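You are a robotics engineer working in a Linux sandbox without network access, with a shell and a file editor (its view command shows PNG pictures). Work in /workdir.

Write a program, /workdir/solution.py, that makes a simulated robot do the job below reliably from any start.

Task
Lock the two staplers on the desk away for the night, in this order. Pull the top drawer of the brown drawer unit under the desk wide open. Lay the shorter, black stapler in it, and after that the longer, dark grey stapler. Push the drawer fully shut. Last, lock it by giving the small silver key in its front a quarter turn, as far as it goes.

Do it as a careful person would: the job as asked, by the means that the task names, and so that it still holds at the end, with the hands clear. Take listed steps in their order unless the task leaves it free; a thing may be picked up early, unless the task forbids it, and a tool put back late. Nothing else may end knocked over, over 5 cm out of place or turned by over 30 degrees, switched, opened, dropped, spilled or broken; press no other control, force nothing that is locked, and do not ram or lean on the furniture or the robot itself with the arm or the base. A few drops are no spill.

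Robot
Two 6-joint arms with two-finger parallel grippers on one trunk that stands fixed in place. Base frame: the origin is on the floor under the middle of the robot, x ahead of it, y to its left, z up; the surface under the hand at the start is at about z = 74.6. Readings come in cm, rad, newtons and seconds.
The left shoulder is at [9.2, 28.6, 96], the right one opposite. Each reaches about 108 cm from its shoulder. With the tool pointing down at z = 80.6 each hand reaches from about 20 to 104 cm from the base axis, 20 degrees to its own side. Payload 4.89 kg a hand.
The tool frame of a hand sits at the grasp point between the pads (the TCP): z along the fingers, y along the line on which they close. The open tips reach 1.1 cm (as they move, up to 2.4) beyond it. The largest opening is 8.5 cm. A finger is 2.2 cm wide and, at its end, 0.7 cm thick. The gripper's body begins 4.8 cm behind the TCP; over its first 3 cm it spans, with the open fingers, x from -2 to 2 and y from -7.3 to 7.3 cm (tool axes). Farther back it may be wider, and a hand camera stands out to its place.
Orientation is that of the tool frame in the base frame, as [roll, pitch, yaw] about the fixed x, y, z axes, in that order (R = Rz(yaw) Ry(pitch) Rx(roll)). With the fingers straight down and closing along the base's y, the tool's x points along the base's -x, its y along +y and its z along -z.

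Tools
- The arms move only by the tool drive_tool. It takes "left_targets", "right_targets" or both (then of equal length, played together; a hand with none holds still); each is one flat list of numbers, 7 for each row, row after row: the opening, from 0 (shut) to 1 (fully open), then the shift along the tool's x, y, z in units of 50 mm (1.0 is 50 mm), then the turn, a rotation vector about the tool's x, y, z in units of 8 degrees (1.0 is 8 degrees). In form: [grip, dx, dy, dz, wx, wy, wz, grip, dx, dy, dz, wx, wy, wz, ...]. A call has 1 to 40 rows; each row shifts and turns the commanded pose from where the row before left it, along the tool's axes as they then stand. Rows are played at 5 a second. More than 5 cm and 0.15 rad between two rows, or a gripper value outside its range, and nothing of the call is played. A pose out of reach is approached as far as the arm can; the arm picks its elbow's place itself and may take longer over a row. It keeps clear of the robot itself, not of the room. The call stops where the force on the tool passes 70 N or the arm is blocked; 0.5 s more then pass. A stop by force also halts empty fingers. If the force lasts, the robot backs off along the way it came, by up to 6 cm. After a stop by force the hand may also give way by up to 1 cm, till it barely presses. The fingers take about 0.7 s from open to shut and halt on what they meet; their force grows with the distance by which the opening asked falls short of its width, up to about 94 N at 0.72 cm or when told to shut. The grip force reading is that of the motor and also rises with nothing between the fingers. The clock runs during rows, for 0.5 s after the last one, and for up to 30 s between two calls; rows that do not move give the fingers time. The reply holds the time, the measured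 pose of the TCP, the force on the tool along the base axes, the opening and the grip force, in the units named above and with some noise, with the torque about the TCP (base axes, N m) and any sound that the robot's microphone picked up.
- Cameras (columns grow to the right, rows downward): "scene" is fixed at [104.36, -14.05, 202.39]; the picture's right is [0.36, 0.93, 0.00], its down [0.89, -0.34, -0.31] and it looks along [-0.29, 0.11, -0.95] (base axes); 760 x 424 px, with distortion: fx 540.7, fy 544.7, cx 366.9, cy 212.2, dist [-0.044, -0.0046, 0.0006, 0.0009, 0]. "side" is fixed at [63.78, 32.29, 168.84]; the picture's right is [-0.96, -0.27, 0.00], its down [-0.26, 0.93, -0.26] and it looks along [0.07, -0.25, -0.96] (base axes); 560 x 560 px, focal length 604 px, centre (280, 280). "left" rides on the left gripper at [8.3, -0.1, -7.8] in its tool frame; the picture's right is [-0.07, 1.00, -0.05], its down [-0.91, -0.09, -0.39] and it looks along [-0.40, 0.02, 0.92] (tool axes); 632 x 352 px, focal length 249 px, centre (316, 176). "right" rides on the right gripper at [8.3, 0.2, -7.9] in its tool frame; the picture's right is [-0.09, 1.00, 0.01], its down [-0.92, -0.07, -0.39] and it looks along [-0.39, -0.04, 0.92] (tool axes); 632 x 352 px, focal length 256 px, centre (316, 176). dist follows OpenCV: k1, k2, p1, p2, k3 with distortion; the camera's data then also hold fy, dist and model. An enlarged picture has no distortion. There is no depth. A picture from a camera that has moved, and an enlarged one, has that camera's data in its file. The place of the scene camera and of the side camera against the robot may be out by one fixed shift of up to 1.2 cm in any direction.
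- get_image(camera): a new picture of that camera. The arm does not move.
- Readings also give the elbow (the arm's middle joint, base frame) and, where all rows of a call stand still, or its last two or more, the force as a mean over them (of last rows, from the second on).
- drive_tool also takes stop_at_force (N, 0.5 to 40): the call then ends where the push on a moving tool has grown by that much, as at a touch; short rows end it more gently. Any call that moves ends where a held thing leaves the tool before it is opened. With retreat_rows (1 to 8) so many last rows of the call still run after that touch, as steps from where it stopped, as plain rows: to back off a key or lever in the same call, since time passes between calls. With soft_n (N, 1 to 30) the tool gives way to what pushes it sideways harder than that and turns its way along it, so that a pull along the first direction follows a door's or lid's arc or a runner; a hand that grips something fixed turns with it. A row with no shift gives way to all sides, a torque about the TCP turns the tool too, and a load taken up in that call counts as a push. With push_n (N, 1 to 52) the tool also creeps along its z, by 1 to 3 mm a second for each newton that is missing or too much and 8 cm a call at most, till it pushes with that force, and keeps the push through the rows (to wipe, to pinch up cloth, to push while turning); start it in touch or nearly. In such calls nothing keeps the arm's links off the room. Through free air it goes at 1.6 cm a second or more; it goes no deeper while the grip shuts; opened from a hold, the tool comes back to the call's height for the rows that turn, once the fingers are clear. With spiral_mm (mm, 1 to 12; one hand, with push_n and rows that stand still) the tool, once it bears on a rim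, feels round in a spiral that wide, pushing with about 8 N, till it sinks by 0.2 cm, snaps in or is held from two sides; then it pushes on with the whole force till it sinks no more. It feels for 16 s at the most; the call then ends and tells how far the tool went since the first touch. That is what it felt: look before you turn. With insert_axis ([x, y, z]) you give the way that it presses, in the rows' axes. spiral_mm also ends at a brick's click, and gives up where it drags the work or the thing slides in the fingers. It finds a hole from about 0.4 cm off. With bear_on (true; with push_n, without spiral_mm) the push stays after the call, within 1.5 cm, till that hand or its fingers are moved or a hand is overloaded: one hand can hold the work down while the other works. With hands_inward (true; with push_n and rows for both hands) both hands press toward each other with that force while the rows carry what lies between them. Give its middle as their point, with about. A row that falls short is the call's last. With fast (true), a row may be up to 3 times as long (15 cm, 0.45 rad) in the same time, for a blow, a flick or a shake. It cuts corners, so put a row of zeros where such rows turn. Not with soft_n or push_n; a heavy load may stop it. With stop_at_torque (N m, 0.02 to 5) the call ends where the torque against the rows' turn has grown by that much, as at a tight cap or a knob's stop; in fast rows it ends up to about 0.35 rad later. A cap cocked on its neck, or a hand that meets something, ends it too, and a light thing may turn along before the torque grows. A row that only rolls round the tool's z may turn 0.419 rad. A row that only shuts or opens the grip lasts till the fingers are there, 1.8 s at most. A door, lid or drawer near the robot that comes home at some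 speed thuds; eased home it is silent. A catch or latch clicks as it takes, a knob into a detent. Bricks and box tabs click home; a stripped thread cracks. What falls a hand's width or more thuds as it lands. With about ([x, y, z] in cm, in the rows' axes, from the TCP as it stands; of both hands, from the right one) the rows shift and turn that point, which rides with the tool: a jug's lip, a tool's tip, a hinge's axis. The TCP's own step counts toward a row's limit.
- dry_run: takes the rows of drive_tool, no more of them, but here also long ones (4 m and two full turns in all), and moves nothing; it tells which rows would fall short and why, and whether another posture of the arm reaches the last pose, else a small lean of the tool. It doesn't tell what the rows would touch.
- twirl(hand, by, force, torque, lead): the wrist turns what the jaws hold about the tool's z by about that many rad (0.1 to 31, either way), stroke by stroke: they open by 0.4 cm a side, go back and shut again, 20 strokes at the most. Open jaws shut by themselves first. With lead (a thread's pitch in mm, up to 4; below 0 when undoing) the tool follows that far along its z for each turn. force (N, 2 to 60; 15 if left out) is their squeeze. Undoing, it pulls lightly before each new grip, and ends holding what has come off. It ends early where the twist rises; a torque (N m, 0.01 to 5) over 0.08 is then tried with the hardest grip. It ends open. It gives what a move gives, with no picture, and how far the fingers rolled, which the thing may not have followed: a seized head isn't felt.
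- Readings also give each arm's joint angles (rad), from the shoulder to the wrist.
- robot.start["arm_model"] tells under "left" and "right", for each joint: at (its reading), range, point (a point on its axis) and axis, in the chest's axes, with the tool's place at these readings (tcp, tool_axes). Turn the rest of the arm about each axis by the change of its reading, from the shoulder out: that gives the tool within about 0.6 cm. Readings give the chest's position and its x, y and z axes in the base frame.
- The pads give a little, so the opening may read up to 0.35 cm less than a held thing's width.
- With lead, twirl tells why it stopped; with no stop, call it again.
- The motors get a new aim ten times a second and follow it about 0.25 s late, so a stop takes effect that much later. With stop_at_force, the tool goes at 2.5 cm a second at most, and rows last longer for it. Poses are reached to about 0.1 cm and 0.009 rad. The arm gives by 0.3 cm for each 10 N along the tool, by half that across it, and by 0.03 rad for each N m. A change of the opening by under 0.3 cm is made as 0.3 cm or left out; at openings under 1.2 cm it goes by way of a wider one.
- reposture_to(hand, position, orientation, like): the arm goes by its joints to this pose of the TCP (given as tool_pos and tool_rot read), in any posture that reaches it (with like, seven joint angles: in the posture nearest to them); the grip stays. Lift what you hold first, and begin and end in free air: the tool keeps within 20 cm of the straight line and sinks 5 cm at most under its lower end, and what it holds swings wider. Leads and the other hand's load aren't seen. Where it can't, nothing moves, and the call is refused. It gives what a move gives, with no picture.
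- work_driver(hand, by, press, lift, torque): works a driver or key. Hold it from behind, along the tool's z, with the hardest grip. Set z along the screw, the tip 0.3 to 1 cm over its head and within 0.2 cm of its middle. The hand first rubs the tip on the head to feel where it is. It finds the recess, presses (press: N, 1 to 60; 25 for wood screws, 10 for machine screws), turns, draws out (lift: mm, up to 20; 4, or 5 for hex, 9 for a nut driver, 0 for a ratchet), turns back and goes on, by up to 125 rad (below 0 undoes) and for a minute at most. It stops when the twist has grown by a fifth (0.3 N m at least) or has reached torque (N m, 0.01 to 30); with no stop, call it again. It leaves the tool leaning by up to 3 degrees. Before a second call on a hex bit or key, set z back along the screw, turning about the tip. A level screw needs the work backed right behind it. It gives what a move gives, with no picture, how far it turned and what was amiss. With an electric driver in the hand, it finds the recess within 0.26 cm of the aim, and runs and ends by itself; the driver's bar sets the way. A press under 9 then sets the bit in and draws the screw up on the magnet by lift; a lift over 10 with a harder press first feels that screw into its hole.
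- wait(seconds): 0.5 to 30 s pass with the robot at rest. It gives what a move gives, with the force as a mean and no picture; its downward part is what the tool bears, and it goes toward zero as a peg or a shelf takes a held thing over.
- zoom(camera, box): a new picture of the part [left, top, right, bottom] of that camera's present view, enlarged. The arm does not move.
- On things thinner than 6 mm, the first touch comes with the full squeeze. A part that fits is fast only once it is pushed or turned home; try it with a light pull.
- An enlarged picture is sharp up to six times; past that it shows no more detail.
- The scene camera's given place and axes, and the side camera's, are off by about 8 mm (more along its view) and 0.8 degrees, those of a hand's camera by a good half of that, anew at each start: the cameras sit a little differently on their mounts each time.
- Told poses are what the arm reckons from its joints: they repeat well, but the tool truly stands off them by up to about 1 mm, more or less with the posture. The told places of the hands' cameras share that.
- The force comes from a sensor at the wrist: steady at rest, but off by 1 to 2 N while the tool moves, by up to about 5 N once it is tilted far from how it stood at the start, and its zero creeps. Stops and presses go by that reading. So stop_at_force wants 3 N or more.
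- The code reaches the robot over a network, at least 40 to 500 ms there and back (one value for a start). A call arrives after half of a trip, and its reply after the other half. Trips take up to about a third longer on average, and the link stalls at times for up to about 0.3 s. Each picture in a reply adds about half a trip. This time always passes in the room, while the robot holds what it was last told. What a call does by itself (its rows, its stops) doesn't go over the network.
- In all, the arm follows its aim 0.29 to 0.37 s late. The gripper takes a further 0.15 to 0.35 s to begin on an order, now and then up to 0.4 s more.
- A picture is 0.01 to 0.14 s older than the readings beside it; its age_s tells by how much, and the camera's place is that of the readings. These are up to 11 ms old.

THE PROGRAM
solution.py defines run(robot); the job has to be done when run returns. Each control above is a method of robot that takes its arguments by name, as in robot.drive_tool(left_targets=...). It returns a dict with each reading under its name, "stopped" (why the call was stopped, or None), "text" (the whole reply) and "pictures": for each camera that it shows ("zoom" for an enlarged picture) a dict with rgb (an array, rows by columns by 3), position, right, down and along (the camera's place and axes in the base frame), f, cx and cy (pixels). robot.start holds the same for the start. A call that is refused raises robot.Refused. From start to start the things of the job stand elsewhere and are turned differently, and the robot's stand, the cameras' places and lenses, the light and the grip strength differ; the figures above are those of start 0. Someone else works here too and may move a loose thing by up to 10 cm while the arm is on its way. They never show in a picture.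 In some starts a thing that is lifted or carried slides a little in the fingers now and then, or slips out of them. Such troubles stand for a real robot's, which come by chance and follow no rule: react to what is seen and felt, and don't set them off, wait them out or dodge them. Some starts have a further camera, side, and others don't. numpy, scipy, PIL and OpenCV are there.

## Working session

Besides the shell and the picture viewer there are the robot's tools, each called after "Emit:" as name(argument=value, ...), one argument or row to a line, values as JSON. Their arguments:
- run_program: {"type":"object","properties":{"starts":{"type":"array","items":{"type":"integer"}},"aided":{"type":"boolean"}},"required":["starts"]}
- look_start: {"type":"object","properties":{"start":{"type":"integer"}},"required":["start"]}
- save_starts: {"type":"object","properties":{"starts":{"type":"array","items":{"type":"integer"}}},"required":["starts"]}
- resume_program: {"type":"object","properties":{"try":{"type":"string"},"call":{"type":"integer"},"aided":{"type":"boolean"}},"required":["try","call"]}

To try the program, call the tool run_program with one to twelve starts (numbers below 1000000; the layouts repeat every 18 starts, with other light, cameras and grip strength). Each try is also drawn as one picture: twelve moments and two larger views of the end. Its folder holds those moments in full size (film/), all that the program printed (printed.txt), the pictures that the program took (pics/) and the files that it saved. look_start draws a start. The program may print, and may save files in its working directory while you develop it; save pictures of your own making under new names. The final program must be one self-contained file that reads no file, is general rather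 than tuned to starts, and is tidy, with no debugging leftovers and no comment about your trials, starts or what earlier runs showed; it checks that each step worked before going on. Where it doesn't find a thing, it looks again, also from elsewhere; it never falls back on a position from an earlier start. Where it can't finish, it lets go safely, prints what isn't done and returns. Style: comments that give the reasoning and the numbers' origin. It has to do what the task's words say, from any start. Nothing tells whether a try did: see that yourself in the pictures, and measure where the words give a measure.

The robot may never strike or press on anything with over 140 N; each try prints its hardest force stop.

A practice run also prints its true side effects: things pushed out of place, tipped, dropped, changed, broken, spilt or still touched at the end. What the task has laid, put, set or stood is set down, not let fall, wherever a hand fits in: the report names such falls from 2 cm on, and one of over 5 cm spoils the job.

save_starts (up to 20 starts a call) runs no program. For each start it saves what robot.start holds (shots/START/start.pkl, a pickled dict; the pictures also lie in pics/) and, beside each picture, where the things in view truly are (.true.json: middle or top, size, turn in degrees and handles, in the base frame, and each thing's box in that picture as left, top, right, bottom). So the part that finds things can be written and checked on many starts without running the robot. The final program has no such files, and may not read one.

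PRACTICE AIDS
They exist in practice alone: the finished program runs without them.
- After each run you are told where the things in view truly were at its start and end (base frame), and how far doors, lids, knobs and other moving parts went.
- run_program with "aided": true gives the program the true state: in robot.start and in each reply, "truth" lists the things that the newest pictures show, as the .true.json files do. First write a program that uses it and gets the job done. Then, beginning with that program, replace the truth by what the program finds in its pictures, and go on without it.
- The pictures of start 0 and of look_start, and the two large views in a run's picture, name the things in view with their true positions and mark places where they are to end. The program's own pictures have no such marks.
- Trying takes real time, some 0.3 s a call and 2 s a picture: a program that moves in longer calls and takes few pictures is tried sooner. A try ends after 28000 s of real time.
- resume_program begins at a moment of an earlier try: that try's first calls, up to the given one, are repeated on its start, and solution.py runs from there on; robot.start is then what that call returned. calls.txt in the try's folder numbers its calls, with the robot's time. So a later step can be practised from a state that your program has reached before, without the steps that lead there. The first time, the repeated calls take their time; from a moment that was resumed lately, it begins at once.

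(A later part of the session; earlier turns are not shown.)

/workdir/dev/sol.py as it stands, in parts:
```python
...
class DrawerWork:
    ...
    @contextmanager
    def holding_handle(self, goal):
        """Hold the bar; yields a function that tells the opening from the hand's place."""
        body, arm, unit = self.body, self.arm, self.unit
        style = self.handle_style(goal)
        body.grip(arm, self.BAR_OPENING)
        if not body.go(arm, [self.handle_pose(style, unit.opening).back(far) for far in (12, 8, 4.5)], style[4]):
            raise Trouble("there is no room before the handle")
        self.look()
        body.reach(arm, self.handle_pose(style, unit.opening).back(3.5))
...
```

```bash
cd /workdir/dev; cut -c1-200 ../runs/006_start1/log.txt | grep -v "   pic" | sed 's/stopped in row/SR/; s/hand): the force on the tool changed by as much as was asked.*/ force/; s/holding_handle/hh/; s/park.overhead.go/park/; s/  */ /g'
```

```text
 fit [93.79 21.6 56.57] 133.36 size 1.000 ls [-0. -0.62 0.24] mount [ 0. -0. 0.01] [-0.16 0.17 0.09] open [-0.03] agree [0.94 0.98 1. ] lockerr [-0.38 -0.18 0.34] trueopen 0.0
 seen black 0.93 [-17.22 65.82] -48 err [-0.04 -0.97] -0; grey 0.91 [-30.41 72.73] -91 err [ 0.59 -1.12] 0;
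11.6 survey.park.travel r 26 p [-23.94 125.05 45.2 ] F [-0.9 -0.1 0. ] M [ 0.01 -0.13 0. ] w 8.5 
14.1 open.go.travel l 9 p [21.95 3.06 22.04] F [-2.1 -0.1 0.6] M [ 0.02 -0.3 0. ] w 8.5 
 fit [93.81 21.55 56.3 ] 133.63 size 1.001 ls [ 0. -0.08 0.13] mount [0.09 0. 0.05] [-0.03 0.1 -0.06] open [0.09] agree [0.99 0.97 1. ] lockerr [-0.36 0.38 -0.04] trueopen 0.0
16.6 open.hh.grip l 1 p [21.98 2.89 22.24] F [-1.8 0.5 1. ] M [-0.02 -0.3 0.03] w 3.01 
20.6 open.hh.go.travel l 16 p [11.48 0.01 6.5 ] F [-2.1 0.2 -0.4] M [ 0.01 -0.11 0.02] w 3.01 
 fit [94. 21.83 56.26] 133.82 size 1.008 ls [ 0. -0.04 0.14] mount [ 0.07 -0.12 -0.43] [-0.11 0.4 -0.08] open [0.08] agree [0.97 1. 0.92] lockerr [-0.38 0.19 -0.05] trueopen 0.0
22.6 open.hh.reach.move l 4 p [4.1 0.09 2.36] F [-1.9 -0.8 -0.2] M [ 0.08 -0.09 -0.14] w 3.01 
 fit [93.88 21.93 56.4 ] 133.82 size 1.002 ls [-0. -0.04 0.13] mount [-0.03 -0.11 -0.42] [-0.14 0.49 -0.07] open [0.01] agree [0.96 1. 0. ] lockerr [-0.27 0.13 0.07] trueopen 0.0
25.7 open.hh.move l 9 p [ 0.9 -0.05 0.56] F [-1.8 -0.3 -0.3] M [ 0.07 -0.1 -0.07] w 3.01 
27.8 open.hh.grip l 4 p [ 0.98 -0.06 0.42] F [ 1.2 1.2 -0.9] M [-0.06 0.08 0.8 ] w 1.47 
30.4 open.slide.move l 9 p [ 3.29 -0.05 0.42] F [-5.8 -1.5 0.3] M [ 0.18 -0.09 0.18] w 1.47 
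35.2 open.slide.move l 20 p [32.92 -0.07 0.43] F [-6.7 -7.6 -6. ] M [ 0.3 0.03 -0.49] w 1.47 
38.6 open.slide.move l 14 p [36. -0.05 0.42] F [-4.1 -0.8 0.1] M [ 0.27 -0.21 -0.05] w 1.47 SR 14 (left force
40.0 open.hh.grip l 1 p [35.99 -0.05 0.44] F [-2.5 -0.3 -0.5] M [ 0.03 -0.1 -0.09] w 3.04 
41.8 open.hh.reach.move l 5 p [39.99 -0.01 2.59] F [-2.5 -0.1 -0.1] M [ 0.02 -0.15 -0.07] w 3.04 
 fit [93.91 21.92 56.35] 133.77 size 1.003 ls [ 0. -0.01 0.12] mount [-0.01 -0.13 -0.4 ] [-0.14 0.48 -0.02] open [-0.01 34.88] agree [0. 0.8 0. ] lockerr [-0.36 0.11 0.01] trueopen 35.0
46.9 stow.park.travel l 19 p [11.1 -2.07 54.06] F [-2.6 -0.7 0. ] M [ 0.07 -0.16 -0.14] w 3.04 
49.9 stow.park.travel l 11 p [14.94 0.03 45.28] F [ 0.5 0.4 -0.2] M [-0.04 0.05 -0.03] w 3.04 
51.7 stow.grip l 1 p [14.96 0.01 45.28] F [ 0.6 0.7 -0.3] M [-0.11 0.08 -0.02] w 8.5 
57.6 stow.go.travel l 21 p [-15.56 64.81 34.17] F [-1. -0.2 0.4] M [ 0.05 -0.17 -0.02] w 8.5 
 seen black 0.88 [-15.99 66.74] -47 err [0.2 0.04] 1; grey 0.85 [-28.43 73.7 ] -85 err [0.09 0.47] 7;
62.5 stow.take.move l 11 p [-15.31 65.95 29.13] F [0.7 1.4 0.6] M [-0.19 0.1 0.05] w 8.5 
65.9 stow.take.move l 12 p [-16.01 66.69 23.23] F [-0. 0.8 0. ] M [-0.1 0.01 0.02] w 8.5 
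68.2 stow.take.grip l 1 p [-16. 66.69 23.25] F [0.2 0.8 1.5] M [-0.11 -0. 0. ] w 3.15 
70.0 stow.carry.reach.move l 5 p [-16.02 66.69 31.22] F [-0.1 0.5 -1.9] M [-0.05 0.01 -0.03] w 3.15 
76.2 stow.carry.reach.move l 27 p [-8.08 15.01 31.14] F [-0.5 0.3 -1.7] M [-0.02 -0.05 0. ] w 3.15 
77.6 stow.carry.reach.move l 3 p [-8.04 14.98 26.3 ] F [ 0.1 -0.5 -0.7] M [ 0.1 -0.03 -0.02] w 3.15 
81.6 stow.carry.reach.move l 16 p [14.91 -4.95 26.31] F [-0.3 1.4 -1.5] M [-0.2 -0.05 0.03] w 3.15 
85.2 stow.carry.reach.move l 14 p [14.93 -4.96 0.29] F [-0.2 0.1 -1.6] M [ 0.02 -0.03 0.01] w 3.15 
91.6 stow.carry.set_down.move l 32 p [14.81 -4.93 -4.73] F [-0.5 0.2 0.6] M [ 0.02 -0.15 0. ] w 3.15 SR 29 (left force
93.2 stow.carry.set_down.grip l 1 p [14.82 -4.94 -4.71] F [-0.7 -0.2 -0.5] M [ 0.04 -0.07 -0.02] w 5.63 
97.2 stow.carry.set_down.reach.move l 16 p [14.99 -4.97 34.21] F [-0.1 0.6 -0.6] M [-0.08 -0.03 -0.01] w 5.63 
99.4 stow.park.travel l 7 p [15.04 0.04 45.32] F [ 0.2 0.4 -0.3] M [-0.02 0.01 0. ] w 5.63 
104.1 stow.go.travel r 18 p [-28.42 73.68 34.06] F [-0.7 -0.6 0.6] M [ 0.09 -0.1 -0.01] w 8.5 
 seen grey 0.92 [-29.21 73.52] -91 err [ 0.29 -0.31] 0;
107.6 stow.take.move r 11 p [-29.2 73.56 29.12] F [-0.3 -0.3 1. ] M [ 0.02 -0.02 -0.01] w 8.5 
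111.3 stow.take.move r 13 p [-29.23 73.57 23.16] F [-0.2 -0.2 0.8] M [ 0.03 -0.03 -0.01] w 8.5 
113.4 stow.take.grip r 1 p [-29.22 73.57 23.19] F [ 0.1 -0.1 0.8] M [-0.07 -0.16 0.05] w 3.92 
114.6 stow.carry.reach.move r 2 p [-29.19 73.58 26.03] F [ 0. 0. -2.5] M [ 0. 0. -0.02] w 3.92 
118.6 stow.carry.reach.move r 16 p [-19.02 49.95 26.18] F [-1.2 1.7 1.1] M [ 0.05 -0.13 0.06] w 3.74 
120.1 stow.carry.set_down.move r 22 p [-19.03 49.96 26.12] F [-1.1 0.2 0.7] M [ 0.05 -0.21 0.01] w 3.74 SR 3 (right force
121.7 stow.carry.set_down.move r 22 p [-18.95 50. 25.88] F [-0.4 -0.2 3.3] M [ 0.16 -0.09 -0.07] w 3.67 SR 5 (right force
123.2 stow.carry.set_down.move r 20 p [-18.94 50.01 25.8 ] F [1.8 0.3 2.6] M [ 0.12 -0.2 -0.16] w 3.64 SR 4 (right force
125.3 stow.carry.set_down.grip r 1 p [-18.95 50. 25.76] F [ 0.1 -0.3 -0.3] M [ 0.02 0.04 -0.01] w 6.44 
126.8 stow.carry.set_down.reach.move r 4 p [-19. 50.04 33.95] F [-0.3 -0.4 -0.2] M [ 0.05 -0.03 0. ] w 6.44 
133.7 stow.park.travel r 30 p [-23.21 125.03 45.23] F [-0.5 -0.2 0.8] M [ 0.04 -0.08 0. ] w 6.44 
135.1 stow.grip l 1 p [15.04 -0.03 45.31] F [-0.1 0.4 -0.2] M [-0.02 -0.04 -0.01] w 8.5 
139.3 stow.go.travel l 17 p [-17.08 50.07 34.15] F [-0.5 0.9 0.1] M [-0.1 -0.08 0.01] w 8.5 
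 seen grey 0.90 [-20.68 50.16] -3 err [0.4 0.19] 1;
144.0 stow.park.travel l 17 p [15.26 -0.03 44.84] F [ 0.1 0.6 -0.7] M [-0.06 0.01 -0.02] w 8.5 
148.2 stow.go.travel l 17 p [-17.03 49.97 33.49] F [-0.8 -0.3 -0.9] M [ 0.06 -0.1 -0.03] w 8.5 
 seen grey 0.89 [-20.88 50.15] -3 err [0.2 0.17] 0;
151.7 stow.take.move l 10 p [-18.77 50.04 28.96] F [-0.7 0.3 0.1] M [-0.03 -0.09 0. ] w 8.5 
155.6 stow.take.move l 13 p [-20.82 50.17 23.32] F [-0.8 0.3 0.5] M [-0.01 -0.14 0.01] w 8.5 
157.9 stow.take.grip l 1 p [-20.82 50.15 23.35] F [1.8 0.9 0.8] M [-0.07 0.01 0.03] w 3.92 
159.1 stow.carry.reach.move l 2 p [-20.94 50.19 26.28] F [-1.1 0.3 -1.6] M [-0.04 -0.18 -0.03] w 3.92 
164.9 stow.carry.reach.move l 25 p [-11.05 2.97 26.35] F [-0.6 -0.2 -2. ] M [ 0.04 -0.06 -0.02] w 3.92 
168.4 stow.carry.reach.move l 14 p [14.92 5.15 26.25] F [-0.9 1. -1.2] M [-0.12 -0.14 0.05] w 3.92 
171.8 stow.carry.reach.move l 13 p [14.92 4.98 0.34] F [-0.2 0.5 -1.8] M [-0.05 -0.08 0.02] w 3.92 
177.6 stow.carry.set_down.move l 32 p [15.01 4.96 -3.89] F [-0.4 0.1 -0.5] M [-0.02 -0.31 -0.01] w 3.92 SR 26 (left force
179.2 stow.carry.set_down.move l 10 p [14.96 4.98 -4.15] F [-1.6 0. 0.5] M [-0.04 -0.28 0. ] w 3.92 SR 5 (left force
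180.6 stow.carry.set_down.grip l 1 p [14.97 4.98 -4.16] F [-1.2 0.5 -0.2] M [-0.04 -0.16 0.02] w 6.44 
184.6 stow.carry.set_down.reach.move l 16 p [14.99 5.04 34.4 ] F [-1.8 -0. 0.9] M [ 0.03 -0.29 -0.03] w 6.44 
186.2 shut.hh.grip l 1 p [14.99 5.04 34.4 ] F [-1.9 0. 0.7] M [ 0.01 -0.29 -0.04] w 3.04 
189.7 shut.hh.go.travel l 13 p [ 6.08 20.81 65.49] F [-2. -1.3 -0.6] M [ 0.07 0.02 -0.3 ] w 3.04 
195.1 shut.hh.go.travel l 23 p [39.53 -0.03 2.66] F [-2.3 -0.5 0.1] M [ 0.05 -0.22 -0.1 ] w 3.04 
 fit [93.92 21.92 56.33] 133.77 size 1.003 ls [0. 0.01 0.12] mount [-0.02 -0.11 -0.41] [-0.13 0.49 -0.02] open [-0.03 34.85] agree [0. 0.85 0. ] lockerr [-0.41 0.13 -0.02] trueopen 34.98
196.6 shut.hh.reach.move l 1 p [38.8 -0. 2.25] F [-1.3 0.2 0.1] M [ 0. -0.11 -0.02] w 3.04 
 fit [93.93 21.91 56.31] 133.77 size 1.003 ls [0. 0.02 0.12] mount [-0.02 -0.12 -0.41] [-0.13 0.49 0. ] open [-0.05 34.82] agree [0. 0.79 0. ] lockerr [-0.44 0.13 -0.03] trueopen 34.98
199.8 shut.hh.move l 9 p [35.83 -0.03 0.54] F [-2.4 -0.2 -0.1] M [ 0.02 -0.15 -0.06] w 3.04 
202.0 shut.hh.grip l 4 p [35.85 -0.05 0.45] F [ 0.8 -0.2 -0.3] M [ 0.19 0.11 -1.07] w 1.47 
207.2 shut.slide.move l 22 p [ 3.14 -0.07 0.38] F [ 0.3 -3.3 0.9] M [0.35 0.58 0.38] w 1.47 
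211.1 shut.slide.move l 19 p [ 0.83 -0.08 0.38] F [ 4.8 -0.5 -0.8] M [-0.04 -0.23 -0.07] w 1.47 SR 17 (left force
212.7 shut.hh.grip l 1 p [ 0.83 -0.08 0.39] F [-1.7 0.2 -1. ] M [-0. 0.01 -0.04] w 3.01 
214.4 shut.hh.reach.move l 5 p [ 4.71 -0.54 2.45] F [-2.5 -0.8 -1. ] M [ 0.11 -0.03 -0.19] w 3.01 
 fit [93.9 21.94 56.33] 133.74 size 1.003 ls [-0. 0.02 0.11] mount [-0.04 -0.08 -0.43] [-0.08 0.5 0.01] open [-0.07 34.81 -0.11] agree [0.96 0.97 0. ] lockerr [-35.33 0.12 -0.02] trueope
216.4 lock.grip l 1 p [ 4.67 -0.55 2.44] F [-2.3 -0.5 -0.7] M [ 0.09 -0.05 -0.15] w 3.6 
218.2 lock.go.travel l 4 p [7.2 3.11 4.22] F [-1.7 -1.3 -0.6] M [ 0.09 0.01 -0.29] w 3.6 
219.8 lock.go.travel l reposture_to p [12.45 0.31 12.45] F [-2.9 -2.1 -1.8] M [ 0.04 0.36 -0.48] w 3.6 
222.3 lock.go.travel l 8 p [ 23.72 -15.39 13.5 ] F [-3.7 -0.6 -1. ] M [-0.06 0.4 0.12] w 3.6 
225.7 lock.go.travel l 13 p [ 5.82 15.31 2.2 ] F [-3.9 -0. -0.6] M [-0.01 0.05 0.14] w 3.6 
 fit [93.77 22. 56.46] 133.75 size 1.001 ls [ 0.01 -0.02 0.04] mount [-0.05 -0.07 -0.51] [-0.08 0.52 -0.02] open [-0.02 34.88 -0.04] agree [0. 0. 0.89] lockerr [-0.16 0.15 0.04] trueopen 0
228.8 lock.go.travel l 7 p [ 5.99 15.07 2.49] F [-3.2 -0.6 0.2] M [ 0.04 -0.12 -0.03] w 3.6 
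 fit [93.81 22. 56.42] 133.75 size 0.998 ls [ 0.02 -0.02 0.05] mount [-0. -0.07 -0.44] [-0.1 0.5 -0.03] open [-0.02 34.88 -0.03] agree [0. 0.33 1. ] lockerr [-0.17 0.09 -0. ] trueopen 0
232.1 lock.go.travel l 7 p [ 5.93 14.74 2.61] F [-2.7 -0.3 -0.1] M [ 0.04 -0.11 -0.07] w 3.6 
 fit [93.82 21.99 56.38] 133.73 size 0.997 ls [ 0.04 -0.01 0.06] mount [ 0.03 -0.06 -0.44] [-0.1 0.45 -0.05] open [-0.04 34.87 -0.05] agree [0. 0.58 0.96] lockerr [-0.18 0.08 -0.04] trueopen 0
236.6 lock.move l 13 p [ 0.96 14.8 2.68] F [-2. 0.1 -0.2] M [ 0.03 -0.06 -0.01] w 3.6 
238.8 lock.grip l 4 p [ 0.95 14.77 2.68] F [-1.7 -0.5 0. ] M [0.08 0.5 0.02] w 0.28 
245.2 lock.turn_key.turn l 28 p [ 0.97 15.25 2.28] F [-2.8 3.1 0.5] M [ 0.15 -0.18 0.47] w 0.28 
248.8 lock.turn_key.turn l 24 p [ 0.95 15.24 2.15] F [-3.3 0.6 -0.3] M [0.1 0.1 0.01] w 0.28 SR 16 (left hand): the torque grew by the amount asked; the commanded pose is now the measu
250.2 lock.grip l 1 p [ 0.95 15.24 2.15] F [-3.4 -1.1 0. ] M [-0. 0.01 -0.03] w 3.6 
252.0 lock.reach.move l 5 p [ 5.95 15.29 2.13] F [-3.1 -0.1 -0.1] M [0.01 0.03 0.09] w 3.6 
254.0 leave.go.travel l 5 p [17.96 15.23 17.17] F [-4.2 -0.4 -0.5] M [-0.02 0.09 0.12] w 3.6 
cpu 10.662541394
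```

View /workdir/runs/006_start1/film.png

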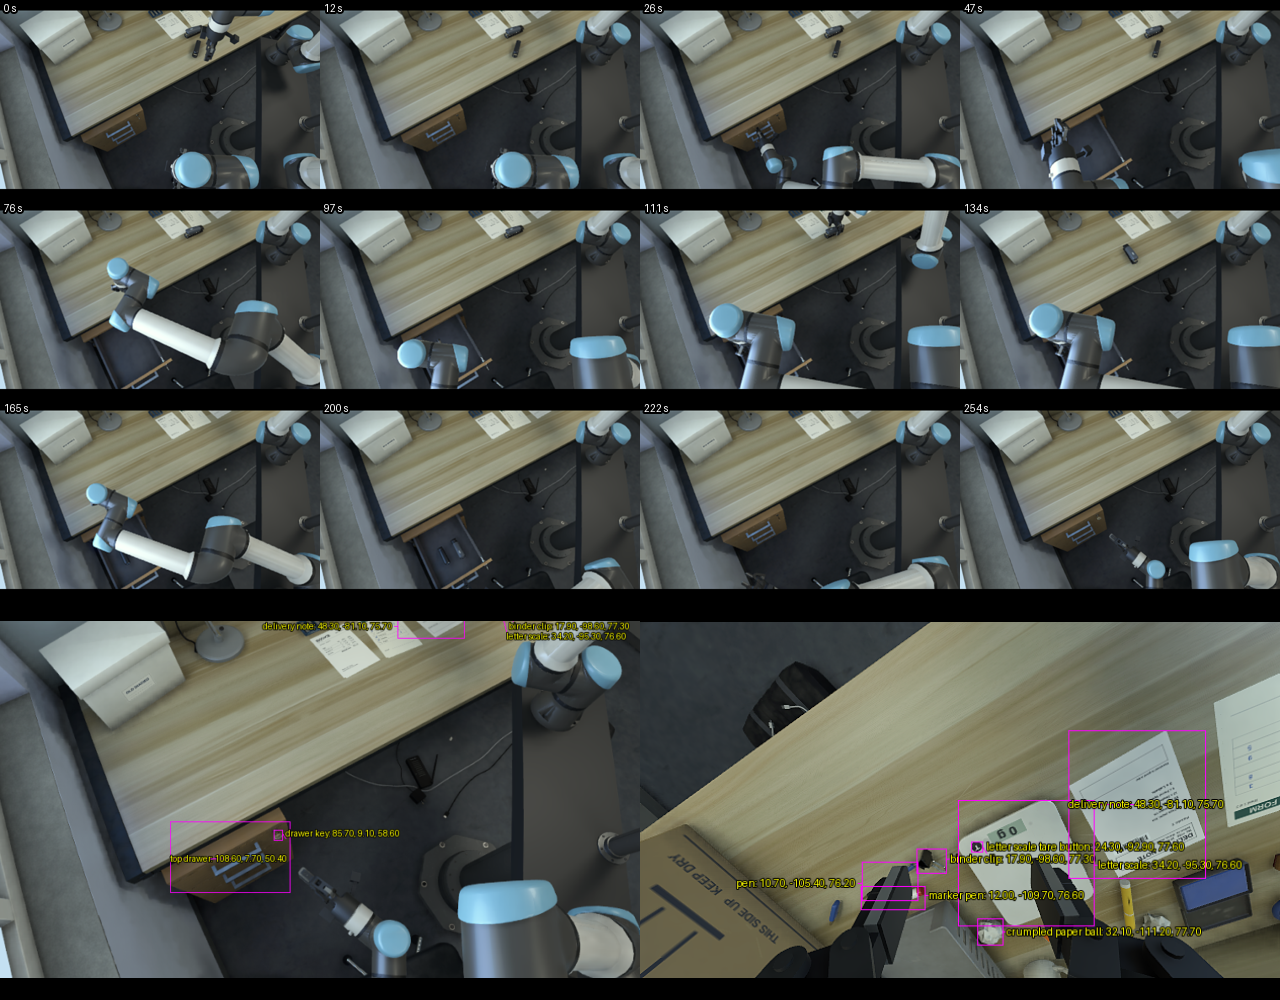

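```bash
cd /workdir/dev; wc -l src/*.py; cat src/a_head.py src/b_arm.py src/c_view.py
```

```text
  165 src/a_head.py
  143 src/b_arm.py
   91 src/c_view.py
  188 src/d_unit.py
  174 src/e_stapler.py
  104 src/f_room.py
   91 src/g_body.py
  227 src/h_drawer.py
  262 src/i_stow.py
   26 src/z_run.py
 1471 total
"""Lock the two staplers away in the top drawer of the unit under the desk.

The desk's front edge is found in the first pictures. The left hand's camera
then finds the drawer unit under it, and a model of the unit is fitted to
several views. The left hand pulls the drawer out to its stop, lays in the
black and then the grey stapler, pushes the drawer home and turns the key. A
stapler beyond its reach is first brought along the desk by the right hand.
Every move is planned beforehand on a model of the arms and the furniture.

Lengths are in cm, angles in rad, forces in N. "Unit axes" have their origin in
the middle of the shut top drawer's handle bar: x points out of the front, y to
the right of someone who faces the front, z up.
"""

from contextlib import contextmanager
from dataclasses import dataclass, replace
from itertools import product

import cv2
import numpy as np
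from scipy.ndimage import map_coordinates
from scipy.optimize import least_squares
from scipy.spatial.transform import Rotation

X, Y, Z = np.eye(3)
DEG = np.pi / 180

# The furniture's build in unit axes, measured in close pictures and by touch.
HANDLE_HEIGHT = 55.6      # over the floor; a first guess, the fit sets the height
HANDLE_PITCH = 15.0       # from one drawer's handle down to the next
HANDLE_HALF = 8.2         # half the bar's length
BAR_HALF = 0.6            # half the side of the square bar and of its legs
FRONT_X = -2.6            # face of the shut drawers
FRONT_THICK = 1.6
FRONT_LEFT, FRONT_RIGHT = -20.75, 19.4
FRONT_TOP, FRONT_JOINT, FRONT_FOOT = 3.6, -11.3, -50.2   # joint: under the top drawer
UNIT_TOP = 6.8
TRAVEL = 35.0             # length of the drawer's runners
INSIDE_HALF = 14.0        # half the drawer's inner width
DRAWER_FLOOR = -8.7
LOCK = np.array([-2.6, 14.8, 2.13])   # middle of the round lock plate's face
LOCK_RADIUS = 1.02
BOW_OUT = 2.35            # from the lock plate to the middle of the key's flat bow
DESK_TOP = 19.3
DESK_EDGE = -4.5          # x of the desk's front edge
DESK_END = -21.0          # y of its left end
DESK_BACK = -56.0         # behind this x stand the lamp, a box and other tall things

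# The gripper, from the robot's description.
OPEN = 8.5
FINGER_HALF, FINGER_THICK = 1.1, 0.7


class Trouble(Exception):
    """A step did not work; the text says what was seen or felt."""


# ---------------------------------------------------------------- geometry

def normed(v):
    return v / np.linalg.norm(v, axis=-1, keepdims=True)


def wrap(angle):
    return (angle + np.pi) % (2 * np.pi) - np.pi


def heading(v):
    return np.arctan2(v[1], v[0])


def spin(axis, angle):
    return Rotation.from_rotvec(axis * angle).as_matrix()


def pointing(z, x):
    """Axes with z as given and x as near to the given x as can be."""
    x = normed(x - z * (z @ x))
    return np.stack([x, np.cross(z, x), z], axis=1)


class Pose:
    """A place p and axes R (as columns)."""

    def __init__(self, p=(0, 0, 0), R=np.eye(3)):
        self.p, self.R = np.array(p, float), R

    def __matmul__(self, other):
        return Pose(self.out(other.p), self.R @ other.R)

    def inverse(self):
        return Pose(-self.p @ self.R, self.R.T)

    def out(self, points):
        return np.asarray(points) @ self.R.T + self.p

    def into(self, points):
        return (np.asarray(points) - self.p) @ self.R

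    def shifted(self, by):
        return Pose(self.p + by, self.R)

    def back(self, by):
        return self.shifted(-by * self.R[:, 2])

    def turned(self, axis, angle, about):
        turn = spin(axis, angle)
        return Pose(about + turn @ (self.p - about), turn @ self.R)

    def turn_to(self, other):
        """The rotation vector, in this pose's axes, that leads to the other's axes."""
        return Rotation.from_matrix(self.R.T @ other.R).as_rotvec()


def line(corners, step=2.0, turn=0.1):
    """Poses along straight legs through the corners, at most step and turn apart."""
    poses = [corners[0]]
    for a, b in zip(corners, corners[1:]):
        twist = a.turn_to(b)
        count = int(max(np.linalg.norm(b.p - a.p) / step, np.linalg.norm(twist) / turn)) + 1
        shares = np.arange(1, count + 1)[:, None] / count
        turns = Rotation.from_rotvec(shares * twist).as_matrix()
        poses += [Pose(a.p + s * (b.p - a.p), a.R @ R) for s, R in zip(shares, turns)]
    return poses


class Box:
    """A box from corner lo to corner hi in the axes of a pose."""

    def __init__(self, lo, hi, pose=Pose()):
        self.lo, self.hi, self.pose = np.array(lo, float), np.array(hi, float), pose

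    def distance(self, points):
        """Distance to the surface; below zero inside."""
        local = self.pose.into(points)
        over = np.maximum(self.lo - local, local - self.hi)
        return np.linalg.norm(np.maximum(over, 0), axis=-1) + np.minimum(over.max(-1), 0)

    def on_ray(self, eye, points):
        """Whether the rays from the eye through the points meet the box."""
        eye = self.pose.into(eye)
        rays = self.pose.into(points) - eye + 1e-9
        a, b = (self.lo - eye) / rays, (self.hi - eye) / rays
        return np.minimum(a, b).max(-1) < np.maximum(a, b).min(-1)

    def outline(self, eye, spacing):
        """Points on the outline seen from the eye, with the way along it and the way out."""
        middle, half = (self.lo + self.hi) / 2, (self.hi - self.lo) / 2
        eye = self.pose.into(eye) - middle
        rows = []
        for k, si, sj in product(range(3), (-1, 1), (-1, 1)):
            i, j = (k + 1) % 3, (k + 2) % 3
            # An edge is on the outline where just one of its two faces is seen.
            if (si * eye[i] > half[i]) == (sj * eye[j] > half[j]):
                continue
            along, foot = np.eye(3)[k], np.zeros(3)
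            foot[i], foot[j] = si * half[i], sj * half[j]
            outward = normed(np.cross(along, foot - eye))
            outward *= np.sign(outward @ foot)
            count = max(1, round(2 * half[k] / spacing))
            for share in (2 * np.arange(count) + 1) / count - 1:
                rows.append([self.pose.out(middle + foot + share * half[k] * along),
                             self.pose.R @ along, self.pose.R @ outward])
        return np.array(rows).reshape(-1, 3, 3)


# ---------------------------------------------------------------- the arms

JOINTS = [0, 1, 3, 4, 5, 6]   # the third of the seven readings belongs to no joint
SINGULAR = 0.25               # with the fifth joint nearer to zero, rows would whirl the wrist


def tip_reach(width):
    """How far the fingertips stand beyond the TCP: they swing from 1.1 open to 2.4 shut."""
    return 2.4 - 1.3 * (width / OPEN) ** 3


class Arm:
    """Closed-form kinematics of one arm, and its shape as a set of balls.

    The sizes come from the robot's arm model. The right arm mirrors the left in
    y. A tool pose has two postures, told apart by the sign of the fifth joint
    ("wrist" +1 or -1); near zero between them the wrist is singular.
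    """

    FOREARM, WRIST, HAND = 14, 23, 35   # where these parts begin in the list of balls

    def __init__(self, start, side):
        model = start["arm_model"][side]
        points, axes = np.array(model["point"])[JOINTS], np.array(model["axis"])[JOINTS]
        self.side = side
        self.mirror = np.array([1, 1 if side == "left" else -1, 1])
        self.low, self.high = np.array(model["range"])[JOINTS].T
        self.shoulder = points[0] + start["chest position"]
        self.upper = np.linalg.norm(np.cross(points[2] - points[1], axes[1]))
        self.fore = np.linalg.norm(np.cross(points[3] - points[2], axes[1]))
        self.offset = abs((points[4] - points[0]) @ axes[1])
        self.neck = abs((points[5] - points[4]) @ axes[4])
        self.hand = abs((model["tcp"] - points[4]) @ axes[5])
        self.read(start)
        self.asked = min(self.width, OPEN)   # the opening that the rows ask for
        picture = start["pictures"][side]
        self.eye = self.tool.into(picture["position"])
        self.gaze = np.array(picture["along"]) @ self.tool.R

    def read(self, reply):
        axes = Rotation.from_euler("xyz", reply[f"{self.side}_tool_rot"]).as_matrix()
        self.tool = Pose(reply[f"{self.side}_tool_pos"], axes)
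        self.q = np.array(reply[f"{self.side}_joint angles"])[JOINTS]
        self.width = reply[f"{self.side}_width"]
        self.force = np.array(reply[f"{self.side}_wrist_force"])

    def chain(self, q):
        """For rows of joint angles: the joints' places, two of their axes, and the tool."""
        q = np.atleast_2d(q).T[:, :, None]
        ahead = np.cos(q[0]) * X - np.sin(q[0]) * Y
        across = np.cross(Z, ahead)

        def leaning(angle):
            return np.sin(angle) * ahead + np.cos(angle) * Z

        pitch = q[1] + q[2] - q[3]
        neck = leaning(pitch + np.pi / 2)
        z = -np.sin(q[4]) * leaning(pitch) - np.cos(q[4]) * across
        x = np.sin(q[5]) * np.cross(z, neck) - np.cos(q[5]) * neck
        links = [self.upper * leaning(q[1]), self.fore * leaning(q[1] + q[2]),
                 -self.offset * across, self.neck * neck, self.hand * z]
        places = self.shoulder + np.cumsum(links, axis=0) * self.mirror
        x, z = x * self.mirror, z * self.mirror
        axes = np.stack([x, np.cross(z, x), z], axis=-1)
        return places, across * self.mirror, neck * self.mirror, axes

    def poses(self, q):
        places, _, _, axes = self.chain(q)
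        return [Pose(p, R) for p, R in zip(places[-1], axes)]

    def solve(self, poses, wrist=1):
        """Joint angles that follow closely spaced poses smoothly, or None."""
        x, z = (np.array([pose.R[:, k] for pose in poses]) * self.mirror for k in (0, 2))
        centre = ([pose.p for pose in poses] - self.shoulder) * self.mirror - self.hand * z
        radius = np.hypot(centre[:, 0], centre[:, 1])
        if radius.min() < self.offset + 4:   # closer in, the shoulder is singular
            return None
        pan = heading(centre.T) + np.arcsin(self.offset / radius)
        ahead = np.outer(np.cos(pan), X) + np.outer(np.sin(pan), Y)
        across = np.cross(Z, ahead)
        neck = wrist * normed(np.cross(z, across) + 1e-9)
        end = centre - self.neck * neck
        far, high = (end * ahead).sum(1), end[:, 2]
        bend = (far**2 + high**2 - self.upper**2 - self.fore**2) / (2 * self.upper * self.fore)
        elbow = np.arccos(np.clip(bend, -1, 1))
        lift = np.arctan2(far, high) - np.arctan2(self.fore * np.sin(elbow),
                                                  self.upper + self.fore * np.cos(elbow))
        pitch = np.arctan2(-neck[:, 2], (neck * ahead).sum(1))
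        swing = wrist * np.arccos(np.clip(-(z * across).sum(1), -1, 1))
        roll = np.arctan2((x * np.cross(z, neck)).sum(1), -(x * neck).sum(1))
        middle = (self.low + self.high) / 2
        q = middle + wrap(np.stack([-pan, lift, elbow, lift + elbow - pitch, swing, roll], 1) - middle)
        jumps = np.abs(np.diff(q, axis=0)).max(initial=0) > 0.6
        return None if jumps or self.leeway(q) < 0 else q

    def leeway(self, q):
        """The least angle left before a joint's stop, a straight elbow or the singular wrist."""
        q = np.atleast_2d(q)
        stops = np.minimum(q - self.low, self.high - q).min()
        return min(stops - 0.06, q[:, 2].min() - 0.25, np.abs(q[:, 4]).min() - SINGULAR)

    def link_balls(self, q):
        """Centres (posture, ball, xyz) and radii of balls along the links.

        The tubes' radii and the upper arm's offset are read from pictures of the arm.
        """
        (elbow, first, second, third, tcp), across, neck, axes = self.chain(q)
        z = axes[:, :, 2]
        tubes = [(self.shoulder + 0 * across, self.shoulder - 17 * across, 7.0, 3),
                 (self.shoulder - 13.8 * across, elbow - 13.8 * across, 6.0, 8),
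                 (elbow - 16 * across, elbow - across, 6.2, 3),
                 (elbow, first, 4.5, 9),
                 (first + 2 * across, second, 4.8, 4),
                 (second - 2 * neck, third, 4.8, 4),
                 (third - 2 * z, tcp - 15 * z, 4.8, 4)]
        centres = [a + s * (b - a) for a, b, _, n in tubes for s in np.linspace(0, 1, n)]
        return np.stack(centres, 1), np.array([r for _, _, r, n in tubes for _ in range(n)])

    def hand_balls(self, q, width):
        """The same for the gripper's body, its camera and the fingers at an opening."""
        half, tip = width / 2, tip_reach(width)
        balls = [(*(self.eye - 1.5 * self.gaze), 2.6), (5.5, 0, -11, 1.8)]
        for s in (-1, 1):
            balls += [(0, s * 2.2, -11.3, 4.0), (0, s * 1.4, -7.6, 2.8)]
            for x in (-1, 1):
                balls += [(x, s * (half / 2 + 3.6), -6.6, 1.7), (x, s * (half + 1.3), tip - 5.6, 1.4)]
                balls += [(0.6 * x, s * (half + 0.7 * r), tip - depth, r)
                          for depth, r in ((0.5, 0.55), (1.5, 0.75), (2.6, 0.9), (3.9, 1.0))]
        balls = np.array(balls)
        places, _, _, axes = self.chain(q)
        return places[-1][:, None] + balls[:, :3] @ axes.transpose(0, 2, 1), balls[:, 3]

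    def balls(self, q, width):
        """All the arm's balls, from the shoulder out."""
        links, hand = self.link_balls(q), self.hand_balls(q, width)
        return np.hstack([links[0], hand[0]]), np.hstack([links[1], hand[1]])

    def standing(self):
        """Its balls as it stands now."""
        centres, radii = self.balls(self.q, self.width)
        return centres[0], radii


# ---------------------------------------------------------------- pictures

class View:
    """A picture with its camera and with the arms that may hide things in it."""

    def __init__(self, picture, arms):
        self.rgb = picture["rgb"].astype(np.float32)
        axes = np.stack([picture[k] for k in ("right", "down", "along")], axis=1)
        self.told = self.camera = Pose(picture["position"], axes)
        self.focal = np.array([picture["f"], picture.get("fy") or picture["f"]])
        self.centre = np.array([picture["cx"], picture["cy"]]) - 0.5   # as an array index
        self.dist = picture.get("dist")
        self.balls = [ball for arm in arms for ball in zip(*arm.standing())]

    def correct(self, mount):
        """Apply the camera's error on its mount: a shift and a turn in its own axes."""
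        self.camera = self.told @ Pose(mount[:3], spin(mount[3:], 1))

    def pixels(self, points):
        local = self.camera.into(points)
        depth = np.maximum(local[..., 2], 1e-3)
        x, y = local[..., 0] / depth, local[..., 1] / depth
        if self.dist is not None:
            k1, k2, p1, p2, k3 = self.dist
            x, y = np.clip(x, -1.2, 1.2), np.clip(y, -1.2, 1.2)
            r2 = np.minimum(x * x + y * y, 1.2)   # far outside the picture the series folds back
            gain = 1 + r2 * (k1 + r2 * (k2 + r2 * k3))
            x, y = (x * gain + 2 * p1 * x * y + p2 * (r2 + 2 * x * x),
                    y * gain + 2 * p2 * x * y + p1 * (r2 + 2 * y * y))
        return np.stack([x, y], axis=-1) * self.focal + self.centre

    def shows(self, points):
        """Which points lie in the picture and are not hidden by an arm or a finger."""
        pixels = self.pixels(points)
        seen = ((pixels > 2) & (pixels < np.array(self.rgb.shape[1::-1]) - 3)).all(-1)
        rays = points[seen] - self.camera.p
        lengths = np.linalg.norm(rays, axis=-1)
        free = np.ones(len(rays), bool)
        for centre, radius in self.balls:
            offset = centre - self.camera.p
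            far = np.linalg.norm(offset)
            radius = radius + 0.7 + 0.015 * far   # the camera's place and axes are a little off
            if far > radius + 1.5:                # nearer balls are the camera's own housing
                free &= (rays @ offset < lengths * np.sqrt(far**2 - radius**2)) | (lengths < far)
        seen[seen] = free
        return seen

    def warmth(self, blur):
        """Red against blue: about 0.2 on the brown fronts, below 0 on metal, floor and wall."""
        rgb = cv2.GaussianBlur(self.rgb, (0, 0), blur)
        return (rgb[..., 0] - rgb[..., 2]) / (rgb[..., 0] + rgb[..., 2] + 10)

    def woodness(self):
        """High on the pale desk and on paper, low on what is dark or bluish grey."""
        return self.rgb[..., 0] - 0.5 * self.rgb[..., 2]


def sample(image, pixels):
    return map_coordinates(image, [pixels[..., 1], pixels[..., 0]], order=1, mode="nearest")


def find_desk_edge(views):
    """The desk's front edge as (level direction out of the desk, a point of it), or None.

    It is the longest straight step from dark floor to pale wood. The pictures
    are laid onto the plane of the desk top, where only that step falls on the
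    same line in all of them.
    """
    x, y = np.mgrid[-30:160, -130:130].astype(float)
    grid = np.stack([x, y, np.full_like(x, HANDLE_HEIGHT + DESK_TOP)], axis=-1)
    slope = np.zeros((2, *x.shape))
    for view in views:
        wood = view.woodness()
        wood = np.clip(wood / max(np.percentile(wood, 90), 50), 0, 1)
        flat = cv2.GaussianBlur(sample(wood, view.pixels(grid)), (0, 0), 1)
        seen = cv2.erode(view.shows(grid).astype(np.uint8), np.ones((3, 3)))
        slope += np.array(np.gradient(flat)) * seen
    steep = np.hypot(*slope) > 0.04
    points, slope = grid[steep], slope[:, steep].T
    best, edge = 5.0, None   # a step along some 30 cm gives this much
    for angle in np.arange(-120, 120, 0.5) * DEG:
        inward = spin(Z, angle)[:, 0]
        facing = normed(slope) @ inward[:2] > 0.9
        votes, far = np.histogram(points[facing] @ inward, np.arange(15, 130, 0.5),
                                  weights=slope[facing] @ inward[:2])
        votes = np.convolve(votes, [0.25, 0.5, 0.5, 0.5, 0.25], "same")
        if votes.max() > best:
            best, edge = votes.max(), (-inward, far[votes.argmax()] * inward)
    return edge
```

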